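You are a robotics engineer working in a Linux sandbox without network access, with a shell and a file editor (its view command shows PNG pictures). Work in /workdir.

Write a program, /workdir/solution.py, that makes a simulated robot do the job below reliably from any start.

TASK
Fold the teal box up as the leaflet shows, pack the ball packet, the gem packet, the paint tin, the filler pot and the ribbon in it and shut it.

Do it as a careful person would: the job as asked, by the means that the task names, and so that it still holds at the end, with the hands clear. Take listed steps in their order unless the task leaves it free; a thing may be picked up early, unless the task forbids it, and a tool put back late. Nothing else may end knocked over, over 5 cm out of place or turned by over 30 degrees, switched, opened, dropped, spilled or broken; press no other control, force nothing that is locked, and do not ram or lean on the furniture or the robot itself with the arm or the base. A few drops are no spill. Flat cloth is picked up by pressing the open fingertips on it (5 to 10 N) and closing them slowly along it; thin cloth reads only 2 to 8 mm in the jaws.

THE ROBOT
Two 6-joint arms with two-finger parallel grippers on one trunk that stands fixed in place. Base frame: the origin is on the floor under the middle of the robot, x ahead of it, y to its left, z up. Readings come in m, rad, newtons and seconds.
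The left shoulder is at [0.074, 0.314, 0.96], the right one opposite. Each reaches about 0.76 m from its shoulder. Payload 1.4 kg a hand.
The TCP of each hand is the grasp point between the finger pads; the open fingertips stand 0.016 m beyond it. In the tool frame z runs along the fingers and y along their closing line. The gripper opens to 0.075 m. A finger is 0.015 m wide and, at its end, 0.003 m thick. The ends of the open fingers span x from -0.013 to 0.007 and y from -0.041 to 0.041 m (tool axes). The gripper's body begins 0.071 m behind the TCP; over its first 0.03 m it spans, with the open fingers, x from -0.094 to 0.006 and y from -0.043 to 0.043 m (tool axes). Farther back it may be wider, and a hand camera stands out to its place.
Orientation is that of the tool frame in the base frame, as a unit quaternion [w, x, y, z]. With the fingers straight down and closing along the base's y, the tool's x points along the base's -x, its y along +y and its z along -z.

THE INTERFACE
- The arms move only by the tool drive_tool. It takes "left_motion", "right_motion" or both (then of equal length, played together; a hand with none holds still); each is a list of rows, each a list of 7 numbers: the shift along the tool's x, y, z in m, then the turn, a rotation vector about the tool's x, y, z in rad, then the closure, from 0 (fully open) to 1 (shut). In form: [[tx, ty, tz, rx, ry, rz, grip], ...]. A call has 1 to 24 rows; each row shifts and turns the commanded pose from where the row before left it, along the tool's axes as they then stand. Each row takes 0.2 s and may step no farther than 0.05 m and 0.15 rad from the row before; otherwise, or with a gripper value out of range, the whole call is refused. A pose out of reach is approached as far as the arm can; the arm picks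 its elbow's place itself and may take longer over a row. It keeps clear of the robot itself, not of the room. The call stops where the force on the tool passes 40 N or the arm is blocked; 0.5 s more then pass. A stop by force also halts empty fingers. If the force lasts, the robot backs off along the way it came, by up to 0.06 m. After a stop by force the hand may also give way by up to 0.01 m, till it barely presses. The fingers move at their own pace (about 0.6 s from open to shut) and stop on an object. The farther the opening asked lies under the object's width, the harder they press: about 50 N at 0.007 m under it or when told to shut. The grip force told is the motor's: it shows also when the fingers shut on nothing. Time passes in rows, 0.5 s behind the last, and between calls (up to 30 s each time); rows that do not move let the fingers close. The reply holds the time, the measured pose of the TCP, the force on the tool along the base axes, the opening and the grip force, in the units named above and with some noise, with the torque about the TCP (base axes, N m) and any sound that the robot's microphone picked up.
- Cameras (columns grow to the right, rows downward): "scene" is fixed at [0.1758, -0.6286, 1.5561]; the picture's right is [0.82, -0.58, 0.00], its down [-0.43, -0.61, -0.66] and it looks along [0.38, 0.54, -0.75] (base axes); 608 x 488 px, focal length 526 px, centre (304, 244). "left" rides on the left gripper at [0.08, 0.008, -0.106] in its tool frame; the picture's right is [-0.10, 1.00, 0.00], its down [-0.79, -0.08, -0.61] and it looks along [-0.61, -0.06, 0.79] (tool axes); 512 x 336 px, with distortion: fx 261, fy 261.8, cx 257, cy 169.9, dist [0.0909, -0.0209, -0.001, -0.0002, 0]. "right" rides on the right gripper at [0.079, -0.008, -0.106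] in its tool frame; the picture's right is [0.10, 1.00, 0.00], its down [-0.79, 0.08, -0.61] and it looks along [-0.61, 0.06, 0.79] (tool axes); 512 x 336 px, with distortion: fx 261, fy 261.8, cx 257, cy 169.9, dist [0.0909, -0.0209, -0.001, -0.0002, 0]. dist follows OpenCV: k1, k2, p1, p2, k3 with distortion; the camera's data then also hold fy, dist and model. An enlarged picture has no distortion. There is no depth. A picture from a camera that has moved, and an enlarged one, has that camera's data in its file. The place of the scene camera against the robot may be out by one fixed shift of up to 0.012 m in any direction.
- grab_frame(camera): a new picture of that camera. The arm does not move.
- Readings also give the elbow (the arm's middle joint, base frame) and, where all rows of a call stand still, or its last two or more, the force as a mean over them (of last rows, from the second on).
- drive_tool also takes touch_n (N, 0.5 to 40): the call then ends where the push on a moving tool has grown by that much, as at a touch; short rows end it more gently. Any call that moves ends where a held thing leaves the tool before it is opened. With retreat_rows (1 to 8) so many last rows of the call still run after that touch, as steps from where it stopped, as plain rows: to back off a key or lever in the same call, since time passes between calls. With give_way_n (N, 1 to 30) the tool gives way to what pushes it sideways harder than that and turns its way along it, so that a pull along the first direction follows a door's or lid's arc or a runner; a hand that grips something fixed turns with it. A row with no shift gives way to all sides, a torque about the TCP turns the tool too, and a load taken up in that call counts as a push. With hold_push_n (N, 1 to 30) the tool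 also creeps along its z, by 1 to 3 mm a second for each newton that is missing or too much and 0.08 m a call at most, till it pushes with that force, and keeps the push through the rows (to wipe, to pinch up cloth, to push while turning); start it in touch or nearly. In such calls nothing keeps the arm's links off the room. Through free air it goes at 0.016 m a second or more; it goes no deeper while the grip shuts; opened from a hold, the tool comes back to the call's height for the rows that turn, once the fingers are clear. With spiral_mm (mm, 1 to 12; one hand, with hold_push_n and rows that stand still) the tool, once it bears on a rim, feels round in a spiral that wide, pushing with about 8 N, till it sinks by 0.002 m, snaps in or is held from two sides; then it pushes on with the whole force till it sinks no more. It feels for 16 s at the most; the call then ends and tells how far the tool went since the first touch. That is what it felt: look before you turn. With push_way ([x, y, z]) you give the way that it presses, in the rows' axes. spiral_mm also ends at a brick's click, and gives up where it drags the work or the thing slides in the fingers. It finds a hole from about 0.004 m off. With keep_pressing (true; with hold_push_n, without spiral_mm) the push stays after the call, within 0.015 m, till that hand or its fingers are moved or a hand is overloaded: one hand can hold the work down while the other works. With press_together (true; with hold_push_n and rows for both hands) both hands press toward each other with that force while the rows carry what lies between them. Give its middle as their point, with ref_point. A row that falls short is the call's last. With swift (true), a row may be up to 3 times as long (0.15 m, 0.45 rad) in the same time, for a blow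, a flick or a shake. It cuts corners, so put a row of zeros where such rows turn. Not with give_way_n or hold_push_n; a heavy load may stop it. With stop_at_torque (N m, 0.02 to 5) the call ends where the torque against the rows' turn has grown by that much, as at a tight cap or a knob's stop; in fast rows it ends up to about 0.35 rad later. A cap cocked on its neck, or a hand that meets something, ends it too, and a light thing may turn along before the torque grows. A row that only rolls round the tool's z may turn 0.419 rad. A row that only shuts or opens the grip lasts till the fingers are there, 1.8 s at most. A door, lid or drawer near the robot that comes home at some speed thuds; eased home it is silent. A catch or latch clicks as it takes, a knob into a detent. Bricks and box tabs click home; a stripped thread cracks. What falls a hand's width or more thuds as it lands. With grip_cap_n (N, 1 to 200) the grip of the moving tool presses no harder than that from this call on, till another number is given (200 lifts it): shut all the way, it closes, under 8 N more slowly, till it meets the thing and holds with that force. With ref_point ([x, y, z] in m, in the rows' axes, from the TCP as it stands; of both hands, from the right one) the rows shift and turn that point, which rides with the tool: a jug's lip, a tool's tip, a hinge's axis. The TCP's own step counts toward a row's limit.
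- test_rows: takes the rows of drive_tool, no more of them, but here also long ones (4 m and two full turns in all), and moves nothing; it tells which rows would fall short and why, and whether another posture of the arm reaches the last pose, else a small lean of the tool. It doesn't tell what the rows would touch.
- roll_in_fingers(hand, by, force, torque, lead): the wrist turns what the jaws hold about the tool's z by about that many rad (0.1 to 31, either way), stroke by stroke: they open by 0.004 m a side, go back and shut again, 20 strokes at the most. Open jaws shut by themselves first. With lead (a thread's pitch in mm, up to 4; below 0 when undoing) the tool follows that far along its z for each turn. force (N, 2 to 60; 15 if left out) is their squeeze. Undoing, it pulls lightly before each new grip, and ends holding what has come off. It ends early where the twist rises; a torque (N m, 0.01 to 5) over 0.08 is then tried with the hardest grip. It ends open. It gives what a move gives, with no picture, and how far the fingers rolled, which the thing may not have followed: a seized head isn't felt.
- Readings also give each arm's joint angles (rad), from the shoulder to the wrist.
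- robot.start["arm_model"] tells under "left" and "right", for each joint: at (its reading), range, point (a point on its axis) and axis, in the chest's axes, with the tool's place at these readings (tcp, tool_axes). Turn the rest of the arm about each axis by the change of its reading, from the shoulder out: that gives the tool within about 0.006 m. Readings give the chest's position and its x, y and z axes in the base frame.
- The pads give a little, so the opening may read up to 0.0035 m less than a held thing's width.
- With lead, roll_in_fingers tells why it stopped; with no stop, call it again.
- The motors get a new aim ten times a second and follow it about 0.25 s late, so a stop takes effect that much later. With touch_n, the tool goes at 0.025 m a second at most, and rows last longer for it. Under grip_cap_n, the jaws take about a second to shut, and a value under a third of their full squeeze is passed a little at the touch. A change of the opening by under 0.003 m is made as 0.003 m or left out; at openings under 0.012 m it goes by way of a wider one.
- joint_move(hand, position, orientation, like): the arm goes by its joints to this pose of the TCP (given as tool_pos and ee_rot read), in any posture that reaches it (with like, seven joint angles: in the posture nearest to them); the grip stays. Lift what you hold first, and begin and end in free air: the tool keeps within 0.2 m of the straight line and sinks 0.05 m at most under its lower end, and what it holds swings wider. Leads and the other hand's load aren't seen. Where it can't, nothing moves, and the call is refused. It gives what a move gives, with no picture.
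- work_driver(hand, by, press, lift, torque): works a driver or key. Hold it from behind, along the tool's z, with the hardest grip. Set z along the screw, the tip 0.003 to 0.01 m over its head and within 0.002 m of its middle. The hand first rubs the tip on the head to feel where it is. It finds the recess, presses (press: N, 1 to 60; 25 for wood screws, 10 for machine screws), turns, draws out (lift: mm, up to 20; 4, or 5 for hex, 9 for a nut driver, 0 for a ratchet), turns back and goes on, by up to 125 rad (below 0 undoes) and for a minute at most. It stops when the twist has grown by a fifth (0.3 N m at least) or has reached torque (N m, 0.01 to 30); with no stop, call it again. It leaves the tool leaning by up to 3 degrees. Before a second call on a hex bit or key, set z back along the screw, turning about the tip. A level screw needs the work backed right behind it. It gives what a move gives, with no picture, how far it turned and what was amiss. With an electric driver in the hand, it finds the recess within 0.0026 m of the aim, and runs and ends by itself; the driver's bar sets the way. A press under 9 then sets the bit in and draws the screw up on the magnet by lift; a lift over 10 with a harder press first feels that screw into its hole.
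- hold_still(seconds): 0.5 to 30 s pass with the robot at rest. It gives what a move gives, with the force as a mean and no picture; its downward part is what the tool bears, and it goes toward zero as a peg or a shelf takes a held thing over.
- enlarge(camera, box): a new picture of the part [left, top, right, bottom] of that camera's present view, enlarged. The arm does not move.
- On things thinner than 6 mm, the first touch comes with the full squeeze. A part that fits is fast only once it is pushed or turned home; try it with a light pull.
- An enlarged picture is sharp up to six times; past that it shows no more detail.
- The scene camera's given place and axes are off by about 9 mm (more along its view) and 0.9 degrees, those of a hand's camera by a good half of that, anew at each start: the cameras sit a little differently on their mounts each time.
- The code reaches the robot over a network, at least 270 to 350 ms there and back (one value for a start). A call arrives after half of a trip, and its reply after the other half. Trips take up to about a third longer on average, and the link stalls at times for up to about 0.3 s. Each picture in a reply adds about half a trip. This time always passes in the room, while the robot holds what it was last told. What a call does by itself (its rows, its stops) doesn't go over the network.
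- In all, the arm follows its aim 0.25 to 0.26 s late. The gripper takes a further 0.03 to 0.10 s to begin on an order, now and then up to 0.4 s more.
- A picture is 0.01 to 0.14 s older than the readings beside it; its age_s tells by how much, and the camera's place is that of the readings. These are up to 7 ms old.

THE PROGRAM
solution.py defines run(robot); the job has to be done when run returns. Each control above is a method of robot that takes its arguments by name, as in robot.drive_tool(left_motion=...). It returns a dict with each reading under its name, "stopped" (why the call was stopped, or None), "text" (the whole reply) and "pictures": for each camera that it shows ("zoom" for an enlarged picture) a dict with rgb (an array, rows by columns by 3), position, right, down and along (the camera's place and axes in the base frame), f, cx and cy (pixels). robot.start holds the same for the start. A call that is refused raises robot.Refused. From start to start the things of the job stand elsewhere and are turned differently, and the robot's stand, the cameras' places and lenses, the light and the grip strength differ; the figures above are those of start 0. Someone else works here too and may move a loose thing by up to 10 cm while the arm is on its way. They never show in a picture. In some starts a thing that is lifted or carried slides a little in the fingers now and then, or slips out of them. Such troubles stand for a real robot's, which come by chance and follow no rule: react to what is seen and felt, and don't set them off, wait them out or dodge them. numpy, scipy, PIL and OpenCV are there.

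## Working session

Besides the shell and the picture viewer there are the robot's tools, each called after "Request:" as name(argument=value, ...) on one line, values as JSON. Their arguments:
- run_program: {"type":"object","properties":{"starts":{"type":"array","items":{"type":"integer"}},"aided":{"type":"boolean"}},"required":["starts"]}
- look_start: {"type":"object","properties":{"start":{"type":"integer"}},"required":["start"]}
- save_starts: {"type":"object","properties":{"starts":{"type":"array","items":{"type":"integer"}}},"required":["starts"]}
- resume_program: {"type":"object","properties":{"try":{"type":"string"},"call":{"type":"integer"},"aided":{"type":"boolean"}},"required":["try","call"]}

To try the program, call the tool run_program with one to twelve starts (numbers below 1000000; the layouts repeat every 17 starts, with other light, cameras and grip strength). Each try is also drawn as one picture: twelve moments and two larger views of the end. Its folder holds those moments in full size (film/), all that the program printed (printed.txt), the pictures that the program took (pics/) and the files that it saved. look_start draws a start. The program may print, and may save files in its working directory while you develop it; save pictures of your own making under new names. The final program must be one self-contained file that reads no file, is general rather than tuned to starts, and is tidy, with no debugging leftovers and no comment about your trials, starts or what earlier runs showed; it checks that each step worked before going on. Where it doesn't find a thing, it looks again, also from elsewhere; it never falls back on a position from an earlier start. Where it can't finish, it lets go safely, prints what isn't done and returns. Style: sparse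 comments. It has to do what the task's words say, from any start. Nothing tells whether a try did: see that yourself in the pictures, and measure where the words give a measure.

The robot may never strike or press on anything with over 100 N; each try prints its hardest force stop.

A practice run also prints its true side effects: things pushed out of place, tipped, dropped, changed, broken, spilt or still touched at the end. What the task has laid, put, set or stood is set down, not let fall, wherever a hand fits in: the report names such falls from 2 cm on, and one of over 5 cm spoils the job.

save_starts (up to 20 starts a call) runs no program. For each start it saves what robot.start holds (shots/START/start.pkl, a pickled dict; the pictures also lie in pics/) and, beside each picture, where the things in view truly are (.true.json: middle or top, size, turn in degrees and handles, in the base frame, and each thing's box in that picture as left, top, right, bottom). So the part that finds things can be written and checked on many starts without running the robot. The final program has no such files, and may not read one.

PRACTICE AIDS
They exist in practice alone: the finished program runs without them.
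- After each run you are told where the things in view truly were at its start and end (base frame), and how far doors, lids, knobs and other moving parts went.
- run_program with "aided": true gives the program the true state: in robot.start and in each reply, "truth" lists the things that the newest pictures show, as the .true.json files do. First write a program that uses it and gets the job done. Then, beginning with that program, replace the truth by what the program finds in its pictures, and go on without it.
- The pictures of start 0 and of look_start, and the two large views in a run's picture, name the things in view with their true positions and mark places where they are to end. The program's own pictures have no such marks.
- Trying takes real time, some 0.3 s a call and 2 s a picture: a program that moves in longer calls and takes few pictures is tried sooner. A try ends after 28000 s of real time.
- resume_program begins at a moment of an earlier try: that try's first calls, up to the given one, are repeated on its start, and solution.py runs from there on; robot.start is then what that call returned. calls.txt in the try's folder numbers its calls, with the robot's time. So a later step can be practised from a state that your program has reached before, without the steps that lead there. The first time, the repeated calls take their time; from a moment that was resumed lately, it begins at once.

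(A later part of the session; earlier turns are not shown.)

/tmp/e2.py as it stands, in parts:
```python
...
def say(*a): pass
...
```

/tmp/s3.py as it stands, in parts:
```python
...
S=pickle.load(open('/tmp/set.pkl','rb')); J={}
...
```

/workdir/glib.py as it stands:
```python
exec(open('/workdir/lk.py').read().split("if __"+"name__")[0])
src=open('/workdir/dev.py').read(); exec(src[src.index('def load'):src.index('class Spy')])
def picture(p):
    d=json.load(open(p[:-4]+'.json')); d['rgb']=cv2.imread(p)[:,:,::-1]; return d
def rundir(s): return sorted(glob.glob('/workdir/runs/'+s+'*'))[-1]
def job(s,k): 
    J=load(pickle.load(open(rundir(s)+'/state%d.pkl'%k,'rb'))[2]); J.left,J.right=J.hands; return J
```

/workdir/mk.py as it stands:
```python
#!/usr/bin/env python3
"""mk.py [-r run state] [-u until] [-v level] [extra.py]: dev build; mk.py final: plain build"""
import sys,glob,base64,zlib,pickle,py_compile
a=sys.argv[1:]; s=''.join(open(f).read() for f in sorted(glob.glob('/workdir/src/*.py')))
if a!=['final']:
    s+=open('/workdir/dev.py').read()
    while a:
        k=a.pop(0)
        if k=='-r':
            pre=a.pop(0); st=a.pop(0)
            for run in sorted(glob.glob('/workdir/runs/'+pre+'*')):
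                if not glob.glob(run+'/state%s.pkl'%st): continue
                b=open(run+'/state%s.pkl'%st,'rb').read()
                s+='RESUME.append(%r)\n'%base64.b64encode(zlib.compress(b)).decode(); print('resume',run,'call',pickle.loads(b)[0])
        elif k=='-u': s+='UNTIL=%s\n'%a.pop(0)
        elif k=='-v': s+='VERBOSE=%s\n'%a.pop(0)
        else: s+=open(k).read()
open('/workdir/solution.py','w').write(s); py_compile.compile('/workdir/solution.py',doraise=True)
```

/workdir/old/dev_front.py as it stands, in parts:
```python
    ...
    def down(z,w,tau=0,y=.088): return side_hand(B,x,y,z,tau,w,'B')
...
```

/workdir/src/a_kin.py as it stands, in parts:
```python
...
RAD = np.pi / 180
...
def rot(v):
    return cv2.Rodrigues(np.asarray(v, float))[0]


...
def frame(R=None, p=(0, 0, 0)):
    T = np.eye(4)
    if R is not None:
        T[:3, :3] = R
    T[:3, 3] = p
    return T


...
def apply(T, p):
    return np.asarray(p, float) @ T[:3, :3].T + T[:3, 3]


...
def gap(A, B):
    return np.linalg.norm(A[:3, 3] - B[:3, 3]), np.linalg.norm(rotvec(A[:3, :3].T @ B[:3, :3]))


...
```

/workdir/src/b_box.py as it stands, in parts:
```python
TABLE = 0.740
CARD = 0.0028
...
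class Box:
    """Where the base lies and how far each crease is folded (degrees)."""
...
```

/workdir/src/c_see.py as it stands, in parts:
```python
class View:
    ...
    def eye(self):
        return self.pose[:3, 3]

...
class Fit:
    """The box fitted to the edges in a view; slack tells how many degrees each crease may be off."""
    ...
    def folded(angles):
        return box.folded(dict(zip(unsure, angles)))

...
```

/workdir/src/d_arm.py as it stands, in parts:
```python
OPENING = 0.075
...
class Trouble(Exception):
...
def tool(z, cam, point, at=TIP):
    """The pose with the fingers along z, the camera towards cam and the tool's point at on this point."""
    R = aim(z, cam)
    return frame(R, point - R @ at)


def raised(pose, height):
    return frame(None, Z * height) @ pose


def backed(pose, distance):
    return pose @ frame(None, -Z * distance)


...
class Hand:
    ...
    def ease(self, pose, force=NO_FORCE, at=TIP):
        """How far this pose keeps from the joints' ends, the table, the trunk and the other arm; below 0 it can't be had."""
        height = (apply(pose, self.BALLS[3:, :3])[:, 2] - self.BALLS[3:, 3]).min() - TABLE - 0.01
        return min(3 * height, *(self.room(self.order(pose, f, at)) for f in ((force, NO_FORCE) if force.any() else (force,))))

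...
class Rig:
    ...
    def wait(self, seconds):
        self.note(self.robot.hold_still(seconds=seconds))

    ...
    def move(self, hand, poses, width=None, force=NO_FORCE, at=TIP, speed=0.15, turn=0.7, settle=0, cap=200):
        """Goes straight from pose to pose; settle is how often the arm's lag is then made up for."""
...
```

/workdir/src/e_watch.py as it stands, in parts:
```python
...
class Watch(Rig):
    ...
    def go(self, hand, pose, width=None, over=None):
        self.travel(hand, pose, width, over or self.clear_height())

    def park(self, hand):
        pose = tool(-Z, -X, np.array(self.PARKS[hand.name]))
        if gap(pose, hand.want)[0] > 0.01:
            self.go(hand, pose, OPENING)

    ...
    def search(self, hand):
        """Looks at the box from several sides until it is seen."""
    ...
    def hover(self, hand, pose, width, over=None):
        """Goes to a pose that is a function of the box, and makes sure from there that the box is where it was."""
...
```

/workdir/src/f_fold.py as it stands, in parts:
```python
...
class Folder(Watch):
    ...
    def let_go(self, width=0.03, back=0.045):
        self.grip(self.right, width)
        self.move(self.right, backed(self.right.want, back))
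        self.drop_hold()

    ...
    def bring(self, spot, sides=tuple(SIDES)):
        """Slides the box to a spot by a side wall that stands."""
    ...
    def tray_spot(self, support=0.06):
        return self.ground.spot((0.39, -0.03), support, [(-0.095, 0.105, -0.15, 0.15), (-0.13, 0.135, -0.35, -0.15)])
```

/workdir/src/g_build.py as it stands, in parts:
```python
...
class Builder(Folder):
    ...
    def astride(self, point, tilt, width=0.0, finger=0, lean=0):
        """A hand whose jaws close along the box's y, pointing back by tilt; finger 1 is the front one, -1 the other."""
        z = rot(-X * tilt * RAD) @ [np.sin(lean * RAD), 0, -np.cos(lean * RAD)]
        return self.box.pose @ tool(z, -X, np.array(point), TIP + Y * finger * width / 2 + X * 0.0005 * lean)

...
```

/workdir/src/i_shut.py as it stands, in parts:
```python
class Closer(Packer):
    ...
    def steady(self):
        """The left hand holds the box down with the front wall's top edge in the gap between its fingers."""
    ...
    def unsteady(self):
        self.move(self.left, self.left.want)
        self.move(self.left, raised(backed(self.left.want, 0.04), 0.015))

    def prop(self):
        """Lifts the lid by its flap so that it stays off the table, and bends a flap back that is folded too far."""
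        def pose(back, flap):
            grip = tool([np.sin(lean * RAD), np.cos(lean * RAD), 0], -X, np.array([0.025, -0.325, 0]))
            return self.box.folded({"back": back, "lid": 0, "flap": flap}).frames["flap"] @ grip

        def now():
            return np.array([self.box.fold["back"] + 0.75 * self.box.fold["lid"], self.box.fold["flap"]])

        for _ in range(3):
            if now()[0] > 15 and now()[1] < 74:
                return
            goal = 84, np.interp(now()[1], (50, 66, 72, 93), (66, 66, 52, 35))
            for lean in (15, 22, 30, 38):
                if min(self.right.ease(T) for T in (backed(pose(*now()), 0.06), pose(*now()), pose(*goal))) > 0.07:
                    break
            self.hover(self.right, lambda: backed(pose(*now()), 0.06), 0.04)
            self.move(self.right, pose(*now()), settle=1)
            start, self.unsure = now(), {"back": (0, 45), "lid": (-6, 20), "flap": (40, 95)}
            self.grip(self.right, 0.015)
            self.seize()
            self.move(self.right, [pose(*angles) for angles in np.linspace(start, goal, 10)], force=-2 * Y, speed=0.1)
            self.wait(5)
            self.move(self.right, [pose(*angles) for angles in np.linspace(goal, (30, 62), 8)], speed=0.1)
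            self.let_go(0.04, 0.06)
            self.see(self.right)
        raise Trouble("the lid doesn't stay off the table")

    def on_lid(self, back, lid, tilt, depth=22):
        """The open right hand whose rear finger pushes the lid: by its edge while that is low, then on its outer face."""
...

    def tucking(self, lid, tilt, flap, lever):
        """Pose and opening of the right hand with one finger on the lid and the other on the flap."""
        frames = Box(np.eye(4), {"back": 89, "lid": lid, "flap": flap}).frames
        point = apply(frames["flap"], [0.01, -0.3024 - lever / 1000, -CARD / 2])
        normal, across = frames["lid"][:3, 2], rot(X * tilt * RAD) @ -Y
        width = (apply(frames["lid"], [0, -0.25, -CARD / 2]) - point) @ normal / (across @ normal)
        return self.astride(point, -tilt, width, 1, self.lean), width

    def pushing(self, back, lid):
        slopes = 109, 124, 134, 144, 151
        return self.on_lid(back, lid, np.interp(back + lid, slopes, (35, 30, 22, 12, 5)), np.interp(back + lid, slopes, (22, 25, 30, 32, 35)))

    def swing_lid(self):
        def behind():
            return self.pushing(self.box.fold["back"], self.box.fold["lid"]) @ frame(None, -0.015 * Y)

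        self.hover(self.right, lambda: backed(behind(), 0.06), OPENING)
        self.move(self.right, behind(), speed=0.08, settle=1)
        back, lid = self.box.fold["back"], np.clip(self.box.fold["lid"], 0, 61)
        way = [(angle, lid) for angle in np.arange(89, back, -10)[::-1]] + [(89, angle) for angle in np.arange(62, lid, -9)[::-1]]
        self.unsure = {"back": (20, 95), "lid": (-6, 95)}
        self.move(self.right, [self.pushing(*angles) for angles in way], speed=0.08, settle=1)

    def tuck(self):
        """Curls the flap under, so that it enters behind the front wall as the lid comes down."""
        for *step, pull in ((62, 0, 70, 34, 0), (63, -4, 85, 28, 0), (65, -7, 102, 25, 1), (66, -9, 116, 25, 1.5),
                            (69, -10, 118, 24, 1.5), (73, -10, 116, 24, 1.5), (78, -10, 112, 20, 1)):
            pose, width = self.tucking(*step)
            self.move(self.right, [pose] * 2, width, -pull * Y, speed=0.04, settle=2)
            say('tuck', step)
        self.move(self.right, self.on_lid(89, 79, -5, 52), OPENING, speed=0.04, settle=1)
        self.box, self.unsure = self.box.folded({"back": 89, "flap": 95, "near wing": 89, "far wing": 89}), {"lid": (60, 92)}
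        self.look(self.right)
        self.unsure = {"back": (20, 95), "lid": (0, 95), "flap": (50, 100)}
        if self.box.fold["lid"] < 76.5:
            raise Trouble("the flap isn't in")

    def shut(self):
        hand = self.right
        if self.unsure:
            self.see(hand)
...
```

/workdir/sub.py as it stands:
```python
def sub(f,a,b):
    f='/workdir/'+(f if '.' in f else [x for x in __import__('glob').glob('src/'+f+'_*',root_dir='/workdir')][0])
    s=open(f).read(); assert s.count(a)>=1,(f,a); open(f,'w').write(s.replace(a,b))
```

View /workdir/pics/t.png

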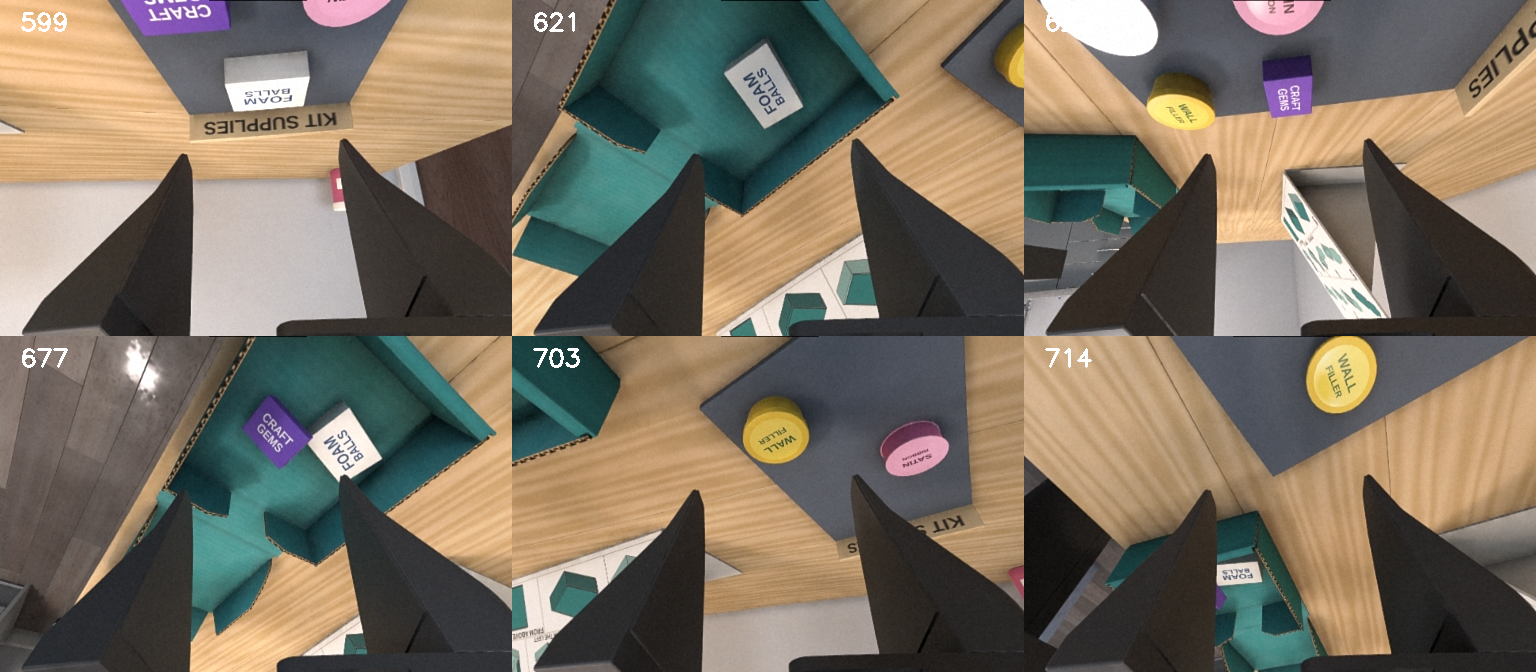

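```bash
cd /workdir && python3 - <<'E'
from sub import sub
s=open('src/i_shut.py').read()
a=s.index('    def tucking');
s=s[:a]+'''    def tucking(self, lid, tilt, flap, lever):
        """Pose and opening of the right hand with one finger on the lid and the other on the flap."""
        frames = Box(np.eye(4), {"back": 85, "lid": lid, "flap": flap}).frames
        point = apply(frames["flap"], [0.01, -0.3024 - lever / 1000, -CARD / 2])
        normal, across = frames["lid"][:3, 2], rot(X * tilt * RAD) @ -Y
        width = (apply(frames["lid"], [0, -0.25, -CARD / 2]) - point) @ normal / (across @ normal)
        return self.astride(point, -tilt, width, 1, self.lean), width

    def pushing(self, back, lid):
        slopes = 109, 124, 134, 144, 151
        tilt, depth = (np.interp(back + lid, slopes, values) for values in ((35, 30, 22, 12, 5), (22, 25, 30, 32, 35)))
        return self.on_lid(back, lid, tilt, depth)

    @property
    def slope(self):
        return self.box.fold["back"] + self.box.fold["lid"]

    def lose_lid(self):
        """From here on the lid may stand anywhere, with its flap free or tucked in."""
        self.unsure = {"back": (15, 92), "lid": (-4, 90), "flap": (50, 100)}
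        self.rivals = [({"back": 88, "flap": 89, "near wing": 89, "far wing": 89}, {"lid": (70, 96)})]

    def held_up(self, limit):
        lag = self.right.pose[2, 3] - self.right.want[2, 3]
        say('lag', lag)
        return lag > limit

    def swing_lid(self):
        def behind():
            return self.pushing(self.box.fold["back"], self.box.fold["lid"]) @ frame(None, -0.015 * Y)

        self.hover(self.right, lambda: backed(behind(), 0.06), OPENING)
        self.move(self.right, behind(), speed=0.08, settle=1)
        back, lid = self.box.fold["back"], np.clip(self.box.fold["lid"], 0, 61)
        way = [(angle, lid) for angle in np.arange(89, back, -10)[::-1]] + [(89, angle) for angle in np.arange(62, lid, -9)[::-1]]
        self.lose_lid()
        self.move(self.right, [self.pushing(*angles) for angles in way], speed=0.08, settle=1)
        if self.held_up(0.012):
            raise Trouble("the wings don't go in")

    def tuck(self):
        """Curls the flap under, so that it enters behind the front wall as the lid comes down."""
        for curl in (0, 10, 20):
            for step in ((66, 0, 66, 34), (67, -4, 83, 28), (69, -7, 100, 25), (71, -9, 114 + curl, 25),
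                         (74, -10, 117 + curl, 24), (78, -10, 117 + curl, 24), (82, -10, 116 + curl, 20)):
                pose, width = self.tucking(*step)
                self.move(self.right, [pose] * 2, width, -1.5 * Y * (step[2] > 90), speed=0.04, settle=2)
                say('tuck', step)
            if not self.held_up(0.0035):
                self.move(self.right, self.on_lid(89, 79, -5, 52), OPENING, speed=0.04, settle=1)
                return
            pose, width = self.tucking(69, -7, 100, 25)
            self.move(self.right, pose, width, speed=0.04)
        raise Trouble("the flap doesn't go in")

    def press(self):
        for step in ((89, 81, 10), (89, 86, 15), (90, 90, 15), (90, 92, 15)):
            self.move(self.right, self.on_lid(*step, 52), speed=0.04, settle=1)
            if self.held_up(0.009):
                raise Trouble("the lid doesn't go down")
        self.wait(15)
        self.move(self.right, raised(self.right.want, 0.09), speed=0.04)

    def shut(self):
        hand = self.right
        if self.unsure:
            self.search(hand)
        if self.slope > 175:
            return
        if self.box.fold["back"] < 60:
            self.bring(self.tray_spot(0.082))
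        self.park(hand)
        self.steady()
        if self.slope > 100:
            self.lose_lid()
            self.search(hand)
        if self.slope < 100:
            self.prop()
        for self.lean in (0, 8, 14, 20):
            if min(hand.ease(T) for T in (self.pushing(25, 0), self.pushing(89, 10), self.tucking(82, -10, 116, 20)[0])) > 0.07:
                break
        if self.slope < 168:
            self.swing_lid()
            self.tuck()
        else:
            self.go(hand, raised(self.on_lid(89, 81, 10, 52), 0.02), OPENING)
            self.lose_lid()
        self.press()
        self.unsteady()
        self.park(self.left)
        self.search(hand)
        if self.slope < 175:
            raise Trouble("the lid doesn't stay shut")
'''
open('src/i_shut.py','w').write(s)
sub('i','''            start, self.unsure = now(), {"back": (0, 45), "lid": (-6, 20), "flap": (40, 95)}
''','''            start, lid = now(), self.box.fold["lid"]
            self.unsure = {"back": (0, 45), "lid": (min(lid, 0) - 3, lid + 5), "flap": (40, 95)}
''')
sub('i','''            self.let_go(0.04, 0.06)
''','''            self.let_go(0.04, 0.06)
            self.box = self.box.folded({"back": 25, "flap": 62})
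''')
E
cat /tmp/e2.py; python3 /tmp/e2.py "((7,(.39,-.03)),(3,(.41,-.16)))" | tail -30
```

```text
exec(open('/tmp/e.py').read().split("if __"+"name__")[0])
def say(*a): pass
class D2(Dry):
    def view(s,h): return None
    def peek(s): return None
    def look(s,h):
        if 'lid' in s.unsure and len(s.unsure)==1: s.box=s.box.folded({'lid':90}); s.unsure={}
        if 'lid' in s.unsure: s.box=s.box.folded({'back':25,'flap':63}); s.unsure={}
        return Dry.look(s,h)
    def spot_item(s,item,view,near,span):
        if item.pose is None: t=s.tr[item.name]; item.pose=frame(rot(Z*t['yaw']*RAD),[*(np.array(t['centre'][:2])+[.002,0]),BOARD])
        if s.margin(item.pose[None,:3,3])>0 and item.name not in s.seats: item.pose=s.last; s.seats[item.name]=inv(s.box.pose)@item.pose
        return True
    def holding(s,a): return True
    def plan_pick(s,item):
        s.tag=item.name[:3]; r=Job.plan_pick(s,item); s.pk=r[0]; return r
    def plan_place(s,item,hold,across):
        t0=time.time(); p=Job.plan_place(s,item,hold,across); T=p@hold; s.last=frame(rot(Z*np.arctan2(T[1,0],T[0,0])),[*T[:2,3],TABLE+CARD])
        d=lambda p:'%d/%d'%(np.arctan2(p[1,0],p[0,0])/RAD%360,np.arccos(-p[2,2])/RAD+.5)
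        s.out[item.name]='%s %s>%s %s w%d c%.0f'%(item.name[:3],d(s.pk),d(p),(apply(inv(s.box.pose),T[:3,3])[:2]*1e3).round().astype(int),across*1e3,1e3*s.clearance(item,apply(p,hand_hull(across+.008)))); s.dt=time.time()-t0
        return p

def dry2(k,b,lim=.03):
    j=D2(r); j.log={}; j.out={}; j.tr=shot_truth(k); j.clicks=2; j.box=Box(lying(*b,0),Builder.TRAY|{'near back ear':88,'far back ear':88,'back':5}); j.tray_spot=lambda s=0:(*b,0); j.ground=R(); j.ground.spot=lambda *a:(.35,b[1]+.04,0); j.tag='park'; j.park(j.left); j.park(j.right)
    def grip(hand,w,cap=200): Job.grip(j,hand,w,cap); hand.opening=max(hand.opening,.008) if hand is j.left else hand.opening
    j.grip=grip
    for n,f in j.steps()[8:]:
        j.tag=n
        try: f()
        except Trouble as t: print('TROUBLE',n,t)
    print(k,b,'%.1fs'%j.dt,' | '.join(j.out.values())); print('   ','; '.join('%s/%s/%s %.2f %s'%(k[0].replace('the ',''),k[1],k[2],v[0],v[1]) for k,v in j.log.items() if v[0]<lim))
if __name__=='__main__':
    for k,b in eval(sys.argv[1]): dry2(k,b)
TROUBLE shutting the lid the lid doesn't stay shut
7 (0.39, -0.03) 1.1s bal 250/18>180/17 [38 26] w40 c7 | gem 250/18>180/17 [-42  -4] w34 c11 | pai 160/18>90/17 [-30  41] w45 c5 | fil 175/18>90/24 [-23 -51] w48 c8 | rib 175/18>59/10 [ 26 -23] w44 c5
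    shutting lid/l/steady 0.01 J4+; shutting lid/l/park 0.02 J4+
TROUBLE shutting the lid the lid doesn't stay shut
3 (0.41, -0.16) 1.0s bal 152/18>180/17 [38 26] w40 c7 | gem 152/18>180/10 [-42  -4] w34 c19 | pai 167/18>90/17 [-30  41] w45 c5 | fil 167/18>90/24 [-23 -51] w48 c8 | rib 152/18>105/24 [ 34 -27] w44 c4
    shutting lid/l/park 0.02 J4+; shutting lid/r/swing_lid 0.01 J4+; shutting lid/r/search 0.01 J4+
```

```bash
cd /workdir && python3 - <<'E'
from sub import sub
sub('e','''    def park(self, hand):
        pose = tool(-Z, -X, np.array(self.PARKS[hand.name]))
        if gap(pose, hand.want)[0] > 0.01:
            self.go(hand, pose, OPENING)
''','''    def park(self, hand, over=None):
        pose = tool(-Z, -X, np.array(self.PARKS[hand.name]))
        if gap(pose, hand.want)[0] > 0.01:
            self.go(hand, pose, OPENING, over)
''')
sub('i','''        self.unsteady()
        self.park(self.left)
''','''        self.unsteady()
        self.park(self.left, TABLE + 0.11)
''')
sub('i','''        self.unsure = {"back": (15, 92), "lid": (-4, 90), "flap": (50, 100)}
''','''        self.box = self.box.folded({"back": 60, "lid": 45})
        self.unsure = {"back": (15, 92), "lid": (-4, 90), "flap": (50, 100)}
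''')
E
cat > /tmp/s6.py <<'E'
exec(open('/tmp/s3.py').read().split("if __name__")[0])
I=[i for i,l in enumerate(S) if l['cam']!='scene' and not l['unsure'] and not (l['run'][-2:]=='23' and l['n']>755) and not (l['run'][-2:]=='17' and l['n']>150)][::2]
with Pool(2) as p: R=p.map(one,I,4)
d=[]
for r in R:
    l=S[r['i']]; g=gap(r['pose'],l['fit'][0])[0]
    if r['ok']!=l['fit'][4] or r['ok'] and g>.002: print(l['run'][4:],l['n'],l['cam'],'old',l['fit'][2],'%.2f'%l['fit'][3],l['fit'][4],'new',r['n'],'%.2f'%r['share'],r['ok'],'%.1f'%(g*1e3))
print(len(R),sum(r['ok'] for r in R),sum(S[r['i']]['fit'][4] for r in R))
E
python3 /tmp/s6.py
```

```text
start18 892 left old 154 0.56 False new 154 0.64 True 0.5
start23 146 left old 101 0.61 True new 101 0.98 True 15.6
start23 692 right old 63 0.74 True new 67 0.77 True 5.2
start25 12 right old 171 0.60 False new 167 0.85 True 0.1
start25 20 right old 113 0.54 False new 117 0.96 True 14.4
start25 199 left old 105 0.76 True new 126 0.99 True 5.3
start28 740 left old 213 0.78 True new 265 0.97 True 6.2
start33 20 right old 118 0.69 True new 118 0.91 True 7.2
395 385 382
```

```bash
cd /workdir && ./mk.py && cp -r src old/src_075
```

```text
(no output)
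```

Request:
run_program(starts=[17,20,22,23,21,24,27,30,32,34,43,48], aided=true)

```text
start 17: the program ran to its end; ended at 2323 s after 1103 calls; force stops 0; side effects: none; picture: runs/075_start17/film.png
truly, at the start (base frame, m): teal box middle [0.507, -0.121, 0.741], turned 179.0 degrees; ball packet middle [0.527, 0.318, 0.758], turned 34.0 degrees; teal box inside top [0.507, -0.123, 0.743], turned 179.0 degrees; gem packet middle [0.605, 0.275, 0.757], turned 34.0 degrees; paint tin middle [0.586, 0.161, 0.758], turned 34.0 degrees; filler pot middle [0.652, 0.206, 0.758], turned 34.0 degrees; ribbon middle [0.539, 0.23, 0.757], turned 34.0 degrees; teal box right front ear middle [0.401, -0.007, 0.741], turned to -0.0 degrees (shut 90.0, open 0.0); teal box right side middle [0.399, -0.119, 0.741], turned to -0.0 degrees (shut 90.0, open 0.0); teal box right back ear middle [0.397, -0.232, 0.741], turned to 0.0 degrees (shut 90.0, open 0.0); teal box front wall middle [0.509, -0.008, 0.741], turned to -0.0 degrees (shut 90.0, open 0.0); teal box wall top middle [0.509, 0.022, 0.741], turned to -0.0 degrees (shut 90.0, open 0.0); teal box inner wall middle [0.51, 0.051, 0.741], turned to -0.0 degrees (shut 90.0, open 0.0); supplies board middle [0.565, 0.262, 0.758], turned 34.0 degrees; teal box back wall middle [0.505, -0.235, 0.741], turned to -0.0 degrees (shut 90.0, open 0.0); teal box right lid wing middle [0.405, -0.344, 0.741], turned to 0.0 degrees (shut 90.0, open 0.0)
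truly, at the end (base frame, m): teal box middle [0.423, -0.027, 0.741], turned -179.0 degrees; ball packet middle [0.458, 0.003, 0.753], turned 2.0 degrees; teal box inside top [0.423, -0.029, 0.743], turned -179.0 degrees; gem packet middle [0.386, -0.031, 0.752], turned -1.0 degrees; paint tin middle [0.392, 0.01, 0.753], turned -40.0 degrees; filler pot middle [0.402, -0.078, 0.753], turned -81.0 degrees; ribbon middle [0.454, -0.056, 0.752], turned 50.0 degrees; teal box lid flap middle [0.429, -0.269, 0.888], turned to 68.6 degrees (shut 90.0, open 0.0); teal box right lid wing middle [0.351, -0.211, 0.825], turned to 92.4 degrees (shut 90.0, open 0.0); teal box lid middle [0.427, -0.222, 0.809], turned to 37.7 degrees (shut 90.0, open 0.0); teal box left lid wing middle [0.504, -0.208, 0.825], turned to 90.4 degrees (shut 90.0, open 0.0); supplies board middle [0.565, 0.262, 0.758], turned 34.0 degrees; teal box right back ear middle [0.372, -0.116, 0.769], turned to 80.8 degrees (shut 90.0, open 0.0); teal box back wall middle [0.426, -0.14, 0.746], turned to 8.7 degrees (shut 90.0, open 0.0)
truly, parts that move: teal box right front ear turns from 90 (shut) to 0 (open) degrees: -0 at the start, -3.6 to 130.8 on the way, 89.7 at the end; teal box right side turns from 90 (shut) to 0 (open) degrees: -0 at the start, -0 to 136.3 on the way, 88.8 at the end; teal box right back ear turns from 90 (shut) to 0 (open) degrees: 0 at the start, -3.5 to 149.2 on the way, 80.8 at the end; teal box front wall turns from 90 (shut) to 0 (open) degrees: -0 at the start, -4.4 to 90.5 on the way, 89.5 at the end; teal box wall top turns from 90 (shut) to 0 (open) degrees: -0 at the start, -0.1 to 97.9 on the way, 81.8 at the end; teal box inner wall turns from 90 (shut) to 0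 (open) degrees: -0 at the start, -0 to 104.5 on the way, 97.4 at the end; teal box back wall turns from 90 (shut) to 0 (open) degrees: -0 at the start, -0.5 to 88.5 on the way, 8.7 at the end; teal box right lid wing turns from 90 (shut) to 0 (open) degrees: 0 at the start, 0 to 155.5 on the way, 92.4 at the end

start 20: the program ran to its end; ended at 1841 s after 854 calls; force stops 0; side effects: none; picture: runs/075_start20/film.png
truly, at the start (base frame, m): teal box middle [0.424, -0.391, 0.741], turned 161.0 degrees; ball packet middle [0.439, 0.04, 0.758], turned 152.0 degrees; teal box inside top [0.424, -0.393, 0.743], turned 161.0 degrees; gem packet middle [0.441, 0.13, 0.757], turned 152.0 degrees; paint tin middle [0.551, 0.165, 0.758], turned 152.0 degrees; filler pot middle [0.48, 0.203, 0.758], turned 152.0 degrees; ribbon middle [0.512, 0.092, 0.757], turned 152.0 degrees; teal box right front ear middle [0.359, -0.25, 0.741], turned to -0.0 degrees (shut 90.0, open 0.0); teal box wall top middle [0.471, -0.256, 0.741], turned to -0.0 degrees (shut 90.0, open 0.0); teal box inner wall middle [0.48, -0.228, 0.741], turned to -0.0 degrees (shut 90.0, open 0.0); teal box front wall middle [0.461, -0.284, 0.741], turned to -0.0 degrees (shut 90.0, open 0.0); teal box right side middle [0.322, -0.356, 0.741], turned to -0.0 degrees (shut 90.0, open 0.0); teal box left front ear middle [0.563, -0.32, 0.741], turned to -0.0 degrees (shut 90.0, open 0.0); teal box right back ear middle [0.285, -0.462, 0.741], turned to 0.0 degrees (shut 90.0, open 0.0); teal box left side middle [0.526, -0.426, 0.741], turned to -0.0 degrees (shut 90.0, open 0.0); teal box back wall middle [0.387, -0.498, 0.741], turned to -0.0 degrees (shut 90.0, open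 0.0)
truly, at the end (base frame, m): teal box middle [0.365, -0.19, 0.741], turned 179.0 degrees; ball packet middle [0.402, -0.162, 0.753], turned 179.0 degrees; teal box inside top [0.365, -0.192, 0.743], turned 179.0 degrees; gem packet middle [0.323, -0.192, 0.752], turned 179.0 degrees; paint tin middle [0.338, -0.146, 0.753], turned 76.0 degrees; filler pot middle [0.343, -0.24, 0.753], turned 78.0 degrees; ribbon middle [0.391, -0.209, 0.752], turned 76.0 degrees; teal box right back ear middle [0.312, -0.273, 0.768], turned to 89.5 degrees (shut 90.0, open 0.0); teal box back wall middle [0.364, -0.277, 0.768], turned to 87.7 degrees (shut 90.0, open 0.0); teal box left back ear middle [0.416, -0.274, 0.767], turned to 89.5 degrees (shut 90.0, open 0.0); teal box lid middle [0.365, -0.197, 0.792], turned to 94.0 degrees (shut 90.0, open 0.0); teal box right lid wing middle [0.288, -0.193, 0.771], turned to 89.1 degrees (shut 90.0, open 0.0); teal box right side middle [0.284, -0.189, 0.768], turned to 89.6 degrees (shut 90.0, open 0.0); teal box left lid wing middle [0.442, -0.195, 0.771], turned to 90.2 degrees (shut 90.0, open 0.0); teal box left side middle [0.446, -0.191, 0.768], turned to 91.1 degrees (shut 90.0, open 0.0); teal box wall top middle [0.367, -0.106, 0.795], turned to 79.7 degrees (shut 90.0, open 0.0)
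truly, parts that move: teal box right front ear turns from 90 (shut) to 0 (open) degrees: -0 at the start, -0.2 to 131.4 on the way, 89.6 at the end; teal box wall top turns from 90 (shut) to 0 (open) degrees: -0 at the start, -0.1 to 89.8 on the way, 79.7 at the end; teal box inner wall turns from 90 (shut) to 0 (open) degrees: -0 at the start, -0 to 110.1 on the way, 99.4 at the end; teal box front wall turns from 90 (shut) to 0 (open) degrees: -0 at the start, -3.7 to 90.7 on the way, 89.6 at the end; teal box right side turns from 90 (shut) to 0 (open) degrees: -0 at the start, -0 to 127.7 on the way, 89.6 at the end; teal box left front ear turns from 90 (shut) to 0 (open) degrees: -0 at the start, -24.4 to 130.6 on the way, 89.6 at the end; teal box right back ear turns from 90 (shut) to 0 (open) degrees: 0 at the start, 0 to 148.2 on the way, 89.5 at the end; teal box left side turns from 90 (shut) to 0 (open) degrees: -0 at the start, -0 to 146.7 on the way, 91.1 at the end

start 22: the program ran to its end; ended at 1587 s after 747 calls; force stops 0; side effects: none; picture: runs/075_start22/film.png
truly, at the start (base frame, m): teal box middle [0.358, -0.183, 0.741], turned 176.0 degrees; ball packet middle [0.39, 0.312, 0.758], turned 5.0 degrees; teal box inside top [0.358, -0.185, 0.743], turned 176.0 degrees; gem packet middle [0.437, 0.236, 0.757], turned 5.0 degrees; paint tin middle [0.365, 0.146, 0.758], turned 5.0 degrees; filler pot middle [0.444, 0.153, 0.758], turned 5.0 degrees; ribbon middle [0.357, 0.229, 0.757], turned 5.0 degrees; teal box front wall middle [0.365, -0.07, 0.741], turned to -0.0 degrees (shut 90.0, open 0.0); teal box wall top middle [0.367, -0.04, 0.741], turned to -0.0 degrees (shut 90.0, open 0.0); teal box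 right front ear middle [0.258, -0.064, 0.741], turned to -0.0 degrees (shut 90.0, open 0.0); supplies board middle [0.396, 0.244, 0.758], turned 5.0 degrees; teal box inner wall middle [0.369, -0.011, 0.741], turned to -0.0 degrees (shut 90.0, open 0.0); teal box right side middle [0.25, -0.176, 0.741], turned to -0.0 degrees (shut 90.0, open 0.0); teal box left front ear middle [0.473, -0.077, 0.741], turned to -0.0 degrees (shut 90.0, open 0.0); teal box left side middle [0.466, -0.19, 0.741], turned to -0.0 degrees (shut 90.0, open 0.0); teal box back wall middle [0.351, -0.296, 0.741], turned to -0.0 degrees (shut 90.0, open 0.0)
truly, at the end (base frame, m): teal box middle [0.38, -0.043, 0.741], turned -178.0 degrees; ball packet middle [0.415, -0.015, 0.753], turned 2.0 degrees; teal box inside top [0.381, -0.045, 0.743], turned -178.0 degrees; gem packet middle [0.338, -0.047, 0.752], turned 2.0 degrees; paint tin middle [0.347, 0.002, 0.753], turned -52.0 degrees; filler pot middle [0.359, -0.094, 0.753], turned -67.0 degrees; ribbon middle [0.406, -0.07, 0.752], turned -98.0 degrees; supplies board middle [0.396, 0.244, 0.758], turned 5.0 degrees; teal box right back ear middle [0.331, -0.128, 0.768], turned to 89.5 degrees (shut 90.0, open 0.0); teal box back wall middle [0.384, -0.131, 0.768], turned to 87.7 degrees (shut 90.0, open 0.0); teal box left back ear middle [0.436, -0.124, 0.768], turned to 89.7 degrees (shut 90.0, open 0.0)
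truly, parts that move: teal box front wall turns from 90 (shut) to 0 (open) degrees: -0 at the start, -3 to 90.5 on the way, 89.6 at the end; teal box wall top turns from 90 (shut) to 0 (open) degrees: -0 at the start, -0.1 to 97.1 on the way, 81.2 at the end; teal box right front ear turns from 90 (shut) to 0 (open) degrees: -0 at the start, -11.5 to 130.7 on the way, 89.6 at the end; teal box inner wall turns from 90 (shut) to 0 (open) degrees: -0 at the start, -0 to 110.5 on the way, 98.9 at the end; teal box right side turns from 90 (shut) to 0 (open) degrees: -0 at the start, -0 to 140.2 on the way, 90.1 at the end; teal box left front ear turns from 90 (shut) to 0 (open) degrees: -0 at the start, -23.5 to 131.5 on the way, 89.6 at the end; teal box left side turns from 90 (shut) to 0 (open) degrees: -0 at the start, -0 to 146.4 on the way, 88.7 at the end; teal box back wall turns from 90 (shut) to 0 (open) degrees: -0 at the start, -1.6 to 88.5 on the way, 87.7 at the end

start 23: the program ran to its end; ended at 1583 s after 750 calls; force stops 0; side effects: none; picture: runs/075_start23/film.png
truly, at the start (base frame, m): teal box middle [0.405, -0.108, 0.741], turned 152.0 degrees; ball packet middle [0.474, 0.279, 0.758], turned 75.0 degrees; teal box inside top [0.404, -0.11, 0.743], turned 152.0 degrees; gem packet middle [0.562, 0.296, 0.757], turned 75.0 degrees; paint tin middle [0.621, 0.198, 0.758], turned 75.0 degrees; filler pot middle [0.642, 0.275, 0.758], turned 75.0 degrees; ribbon middle [0.541, 0.219, 0.757], turned 75.0 degrees; teal box right side middle [0.309, -0.058, 0.741], turned to -0.0 degrees (shut 90.0, open 0.0); teal box right back ear middle [0.257, -0.158, 0.741], turned to 0.0 degrees (shut 90.0, open 0.0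); teal box back wall middle [0.353, -0.209, 0.741], turned to -0.0 degrees (shut 90.0, open 0.0); teal box right front ear middle [0.361, 0.042, 0.741], turned to -0.0 degrees (shut 90.0, open 0.0); teal box front wall middle [0.458, -0.008, 0.741], turned to -0.0 degrees (shut 90.0, open 0.0); teal box left side middle [0.501, -0.158, 0.741], turned to -0.0 degrees (shut 90.0, open 0.0); teal box wall top middle [0.471, 0.019, 0.741], turned to -0.0 degrees (shut 90.0, open 0.0); teal box right lid wing middle [0.215, -0.262, 0.741], turned to 0.0 degrees (shut 90.0, open 0.0); teal box left back ear middle [0.449, -0.258, 0.741], turned to 0.0 degrees (shut 90.0, open 0.0)
truly, at the end (base frame, m): teal box middle [0.418, -0.032, 0.741], turned -178.0 degrees; ball packet middle [0.453, -0.003, 0.753], turned 1.0 degrees; teal box inside top [0.418, -0.034, 0.743], turned -178.0 degrees; gem packet middle [0.377, -0.034, 0.752], turned 2.0 degrees; paint tin middle [0.387, 0.012, 0.753], turned -13.0 degrees; filler pot middle [0.398, -0.089, 0.753], turned -12.0 degrees; ribbon middle [0.446, -0.055, 0.752], turned -14.0 degrees; supplies board middle [0.54, 0.261, 0.758], turned 75.0 degrees; teal box right back ear middle [0.369, -0.117, 0.768], turned to 89.5 degrees (shut 90.0, open 0.0); teal box back wall middle [0.421, -0.12, 0.768], turned to 87.7 degrees (shut 90.0, open 0.0)
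truly, parts that move: teal box right side turns from 90 (shut) to 0 (open) degrees: -0 at the start, -0 to 136.7 on the way, 89.6 at the end; teal box right back ear turns from 90 (shut) to 0 (open) degrees: 0 at the start, -3 to 148.5 on the way, 89.5 at the end; teal box back wall turns from 90 (shut) to 0 (open) degrees: -0 at the start, -1.6 to 89.1 on the way, 87.7 at the end; teal box right front ear turns from 90 (shut) to 0 (open) degrees: -0 at the start, -2.9 to 130.3 on the way, 89.6 at the end; teal box front wall turns from 90 (shut) to 0 (open) degrees: -0 at the start, -3 to 90.5 on the way, 89.5 at the end; teal box left side turns from 90 (shut) to 0 (open) degrees: -0 at the start, -0 to 145.3 on the way, 89.6 at the end; teal box wall top turns from 90 (shut) to 0 (open) degrees: -0 at the start, -0.1 to 96.4 on the way, 82.4 at the end; teal box right lid wing turns from 90 (shut) to 0 (open) degrees: 0 at the start, 0 to 154 on the way, 89.9 at the end

start 21: the program ran to its end; ended at 1638 s after 752 calls; force stops 0; side effects: none; picture: runs/075_start21/film.png
truly, at the start (base frame, m): teal box middle [0.4, -0.189, 0.741], turned 152.0 degrees; ball packet middle [0.481, 0.148, 0.758], turned 132.0 degrees; teal box inside top [0.4, -0.19, 0.743], turned 152.0 degrees; gem packet middle [0.514, 0.231, 0.757], turned 132.0 degrees; paint tin middle [0.63, 0.226, 0.758], turned 132.0 degrees; filler pot middle [0.576, 0.286, 0.758], turned 132.0 degrees; ribbon middle [0.568, 0.171, 0.757], turned 132.0 degrees; teal box right side middle [0.304, -0.139, 0.741], turned to -0.0 degrees (shut 90.0, open 0.0); teal box right front ear middle [0.357, -0.039, 0.741], turned to -0.0 degrees (shut 90.0, open 0.0);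 teal box front wall middle [0.453, -0.088, 0.741], turned to -0.0 degrees (shut 90.0, open 0.0); teal box wall top middle [0.467, -0.062, 0.741], turned to -0.0 degrees (shut 90.0, open 0.0); teal box right back ear middle [0.252, -0.239, 0.741], turned to 0.0 degrees (shut 90.0, open 0.0); teal box inner wall middle [0.48, -0.036, 0.741], turned to -0.0 degrees (shut 90.0, open 0.0); teal box back wall middle [0.348, -0.289, 0.741], turned to -0.0 degrees (shut 90.0, open 0.0); teal box left side middle [0.496, -0.239, 0.741], turned to -0.0 degrees (shut 90.0, open 0.0); teal box left front ear middle [0.548, -0.139, 0.741], turned to -0.0 degrees (shut 90.0, open 0.0)
truly, at the end (base frame, m): teal box middle [0.38, -0.053, 0.741], turned -176.0 degrees; ball packet middle [0.411, -0.024, 0.753], turned -176.0 degrees; teal box inside top [0.38, -0.055, 0.743], turned -176.0 degrees; gem packet middle [0.337, -0.06, 0.752], turned -175.0 degrees; paint tin middle [0.341, -0.017, 0.753], turned 60.0 degrees; filler pot middle [0.355, -0.107, 0.753], turned 47.0 degrees; ribbon middle [0.409, -0.077, 0.752], turned 75.0 degrees; teal box right back ear middle [0.333, -0.14, 0.768], turned to 89.6 degrees (shut 90.0, open 0.0); teal box back wall middle [0.386, -0.141, 0.768], turned to 87.6 degrees (shut 90.0, open 0.0); teal box left back ear middle [0.438, -0.133, 0.768], turned to 89.5 degrees (shut 90.0, open 0.0); supplies board middle [0.532, 0.193, 0.758], turned 132.0 degrees
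truly, parts that move: teal box right side turns from 90 (shut) to 0 (open) degrees: -0 at the start, -0 to 126.4 on the way, 89.3 at the end; teal box right front ear turns from 90 (shut) to 0 (open) degrees: -0 at the start, -1.4 to 130.4 on the way, 89.6 at the end; teal box front wall turns from 90 (shut) to 0 (open) degrees: -0 at the start, -3.9 to 90.5 on the way, 89.5 at the end; teal box wall top turns from 90 (shut) to 0 (open) degrees: -0 at the start, -0.1 to 96.7 on the way, 80.6 at the end; teal box right back ear turns from 90 (shut) to 0 (open) degrees: 0 at the start, 0 to 148.4 on the way, 89.6 at the end; teal box inner wall turns from 90 (shut) to 0 (open) degrees: -0 at the start, -0 to 108.8 on the way, 98.5 at the end; teal box back wall turns from 90 (shut) to 0 (open) degrees: -0 at the start, -0.5 to 90 on the way, 87.6 at the end; teal box left side turns from 90 (shut) to 0 (open) degrees: -0 at the start, -0 to 146.5 on the way, 89.3 at the end

start 24: the program ran to its end; ended at 1751 s after 804 calls; force stops 0; side effects: none; picture: runs/075_start24/film.png
truly, at the start (base frame, m): teal box middle [0.4, -0.177, 0.741], turned 173.0 degrees; ball packet middle [0.422, 0.274, 0.758], turned 70.0 degrees; teal box inside top [0.4, -0.179, 0.743], turned 173.0 degrees; gem packet middle [0.511, 0.284, 0.757], turned 70.0 degrees; paint tin middle [0.561, 0.18, 0.758], turned 70.0 degrees; filler pot middle [0.589, 0.255, 0.758], turned 70.0 degrees; ribbon middle [0.483, 0.209, 0.757], turned 70.0 degrees; teal box right front ear middle [0.306, -0.053, 0.741], turned to -0.0 degrees (shut 90.0, open 0.0); teal box right side middle [0.292, -0.165, 0.741], turned to -0.0 degrees (shut 90.0, open 0.0); teal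 box front wall middle [0.413, -0.065, 0.741], turned to -0.0 degrees (shut 90.0, open 0.0); teal box wall top middle [0.417, -0.035, 0.741], turned to -0.0 degrees (shut 90.0, open 0.0); teal box inner wall middle [0.42, -0.006, 0.741], turned to -0.0 degrees (shut 90.0, open 0.0); supplies board middle [0.486, 0.25, 0.758], turned 70.0 degrees; teal box right back ear middle [0.279, -0.276, 0.741], turned to 0.0 degrees (shut 90.0, open 0.0); teal box left front ear middle [0.52, -0.078, 0.741], turned to -0.0 degrees (shut 90.0, open 0.0); teal box back wall middle [0.387, -0.29, 0.741], turned to -0.0 degrees (shut 90.0, open 0.0)
truly, at the end (base frame, m): teal box middle [0.387, -0.032, 0.741], turned -177.0 degrees; ball packet middle [0.421, -0.002, 0.753], turned 2.0 degrees; teal box inside top [0.387, -0.033, 0.743], turned -177.0 degrees; gem packet middle [0.347, -0.038, 0.752], turned 3.0 degrees; paint tin middle [0.354, 0.006, 0.753], turned -3.0 degrees; filler pot middle [0.366, -0.09, 0.753], turned -18.0 degrees; ribbon middle [0.417, -0.059, 0.752], turned 12.0 degrees; supplies board middle [0.486, 0.25, 0.758], turned 70.0 degrees; teal box right back ear middle [0.339, -0.118, 0.768], turned to 89.4 degrees (shut 90.0, open 0.0); teal box back wall middle [0.391, -0.119, 0.768], turned to 87.6 degrees (shut 90.0, open 0.0); teal box left back ear middle [0.444, -0.112, 0.768], turned to 89.5 degrees (shut 90.0, open 0.0)
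truly, parts that move: teal box right front ear turns from 90 (shut) to 0 (open) degrees: -0 at the start, -1 to 130.3 on the way, 89.6 at the end; teal box right side turns from 90 (shut) to 0 (open) degrees: -0 at the start, -0 to 126.6 on the way, 89.2 at the end; teal box front wall turns from 90 (shut) to 0 (open) degrees: -0 at the start, -3.7 to 90.5 on the way, 89.5 at the end; teal box wall top turns from 90 (shut) to 0 (open) degrees: -0 at the start, -0.1 to 100.3 on the way, 80.8 at the end; teal box inner wall turns from 90 (shut) to 0 (open) degrees: -0 at the start, -0 to 110.4 on the way, 98.4 at the end; teal box right back ear turns from 90 (shut) to 0 (open) degrees: 0 at the start, -0.2 to 147.6 on the way, 89.4 at the end; teal box left front ear turns from 90 (shut) to 0 (open) degrees: -0 at the start, -22.3 to 131.2 on the way, 89.6 at the end; teal box back wall turns from 90 (shut) to 0 (open) degrees: -0 at the start, -0.8 to 88.8 on the way, 87.6 at the end

start 27: the program ran to its end; ended at 2188 s after 1026 calls; force stops 0; side effects: none; picture: runs/075_start27/film.png
truly, at the start (base frame, m): teal box middle [0.379, -0.173, 0.741], turned -162.0 degrees; ball packet middle [0.435, 0.218, 0.758], turned 98.0 degrees; teal box inside top [0.379, -0.175, 0.743], turned -162.0 degrees; gem packet middle [0.508, 0.269, 0.757], turned 98.0 degrees; paint tin middle [0.602, 0.201, 0.758], turned 98.0 degrees; filler pot middle [0.591, 0.28, 0.758], turned 98.0 degrees; ribbon middle [0.52, 0.19, 0.757], turned 98.0 degrees; teal box front wall middle [0.343, -0.066, 0.741], turned to -0.0 degrees (shut 90.0, open 0.0); teal box wall top middle [0.334, -0.037, 0.741], turned to -0.0 degrees (shut 90.0, open 0.0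); teal box right front ear middle [0.241, -0.1, 0.741], turned to -0.0 degrees (shut 90.0, open 0.0); teal box inner wall middle [0.324, -0.009, 0.741], turned to -0.0 degrees (shut 90.0, open 0.0); teal box right side middle [0.276, -0.207, 0.741], turned to -0.0 degrees (shut 90.0, open 0.0); teal box left front ear middle [0.446, -0.032, 0.741], turned to -0.0 degrees (shut 90.0, open 0.0); teal box left side middle [0.481, -0.139, 0.741], turned to -0.0 degrees (shut 90.0, open 0.0); teal box back wall middle [0.414, -0.281, 0.741], turned to -0.0 degrees (shut 90.0, open 0.0); teal box right back ear middle [0.311, -0.314, 0.741], turned to 0.0 degrees (shut 90.0, open 0.0)
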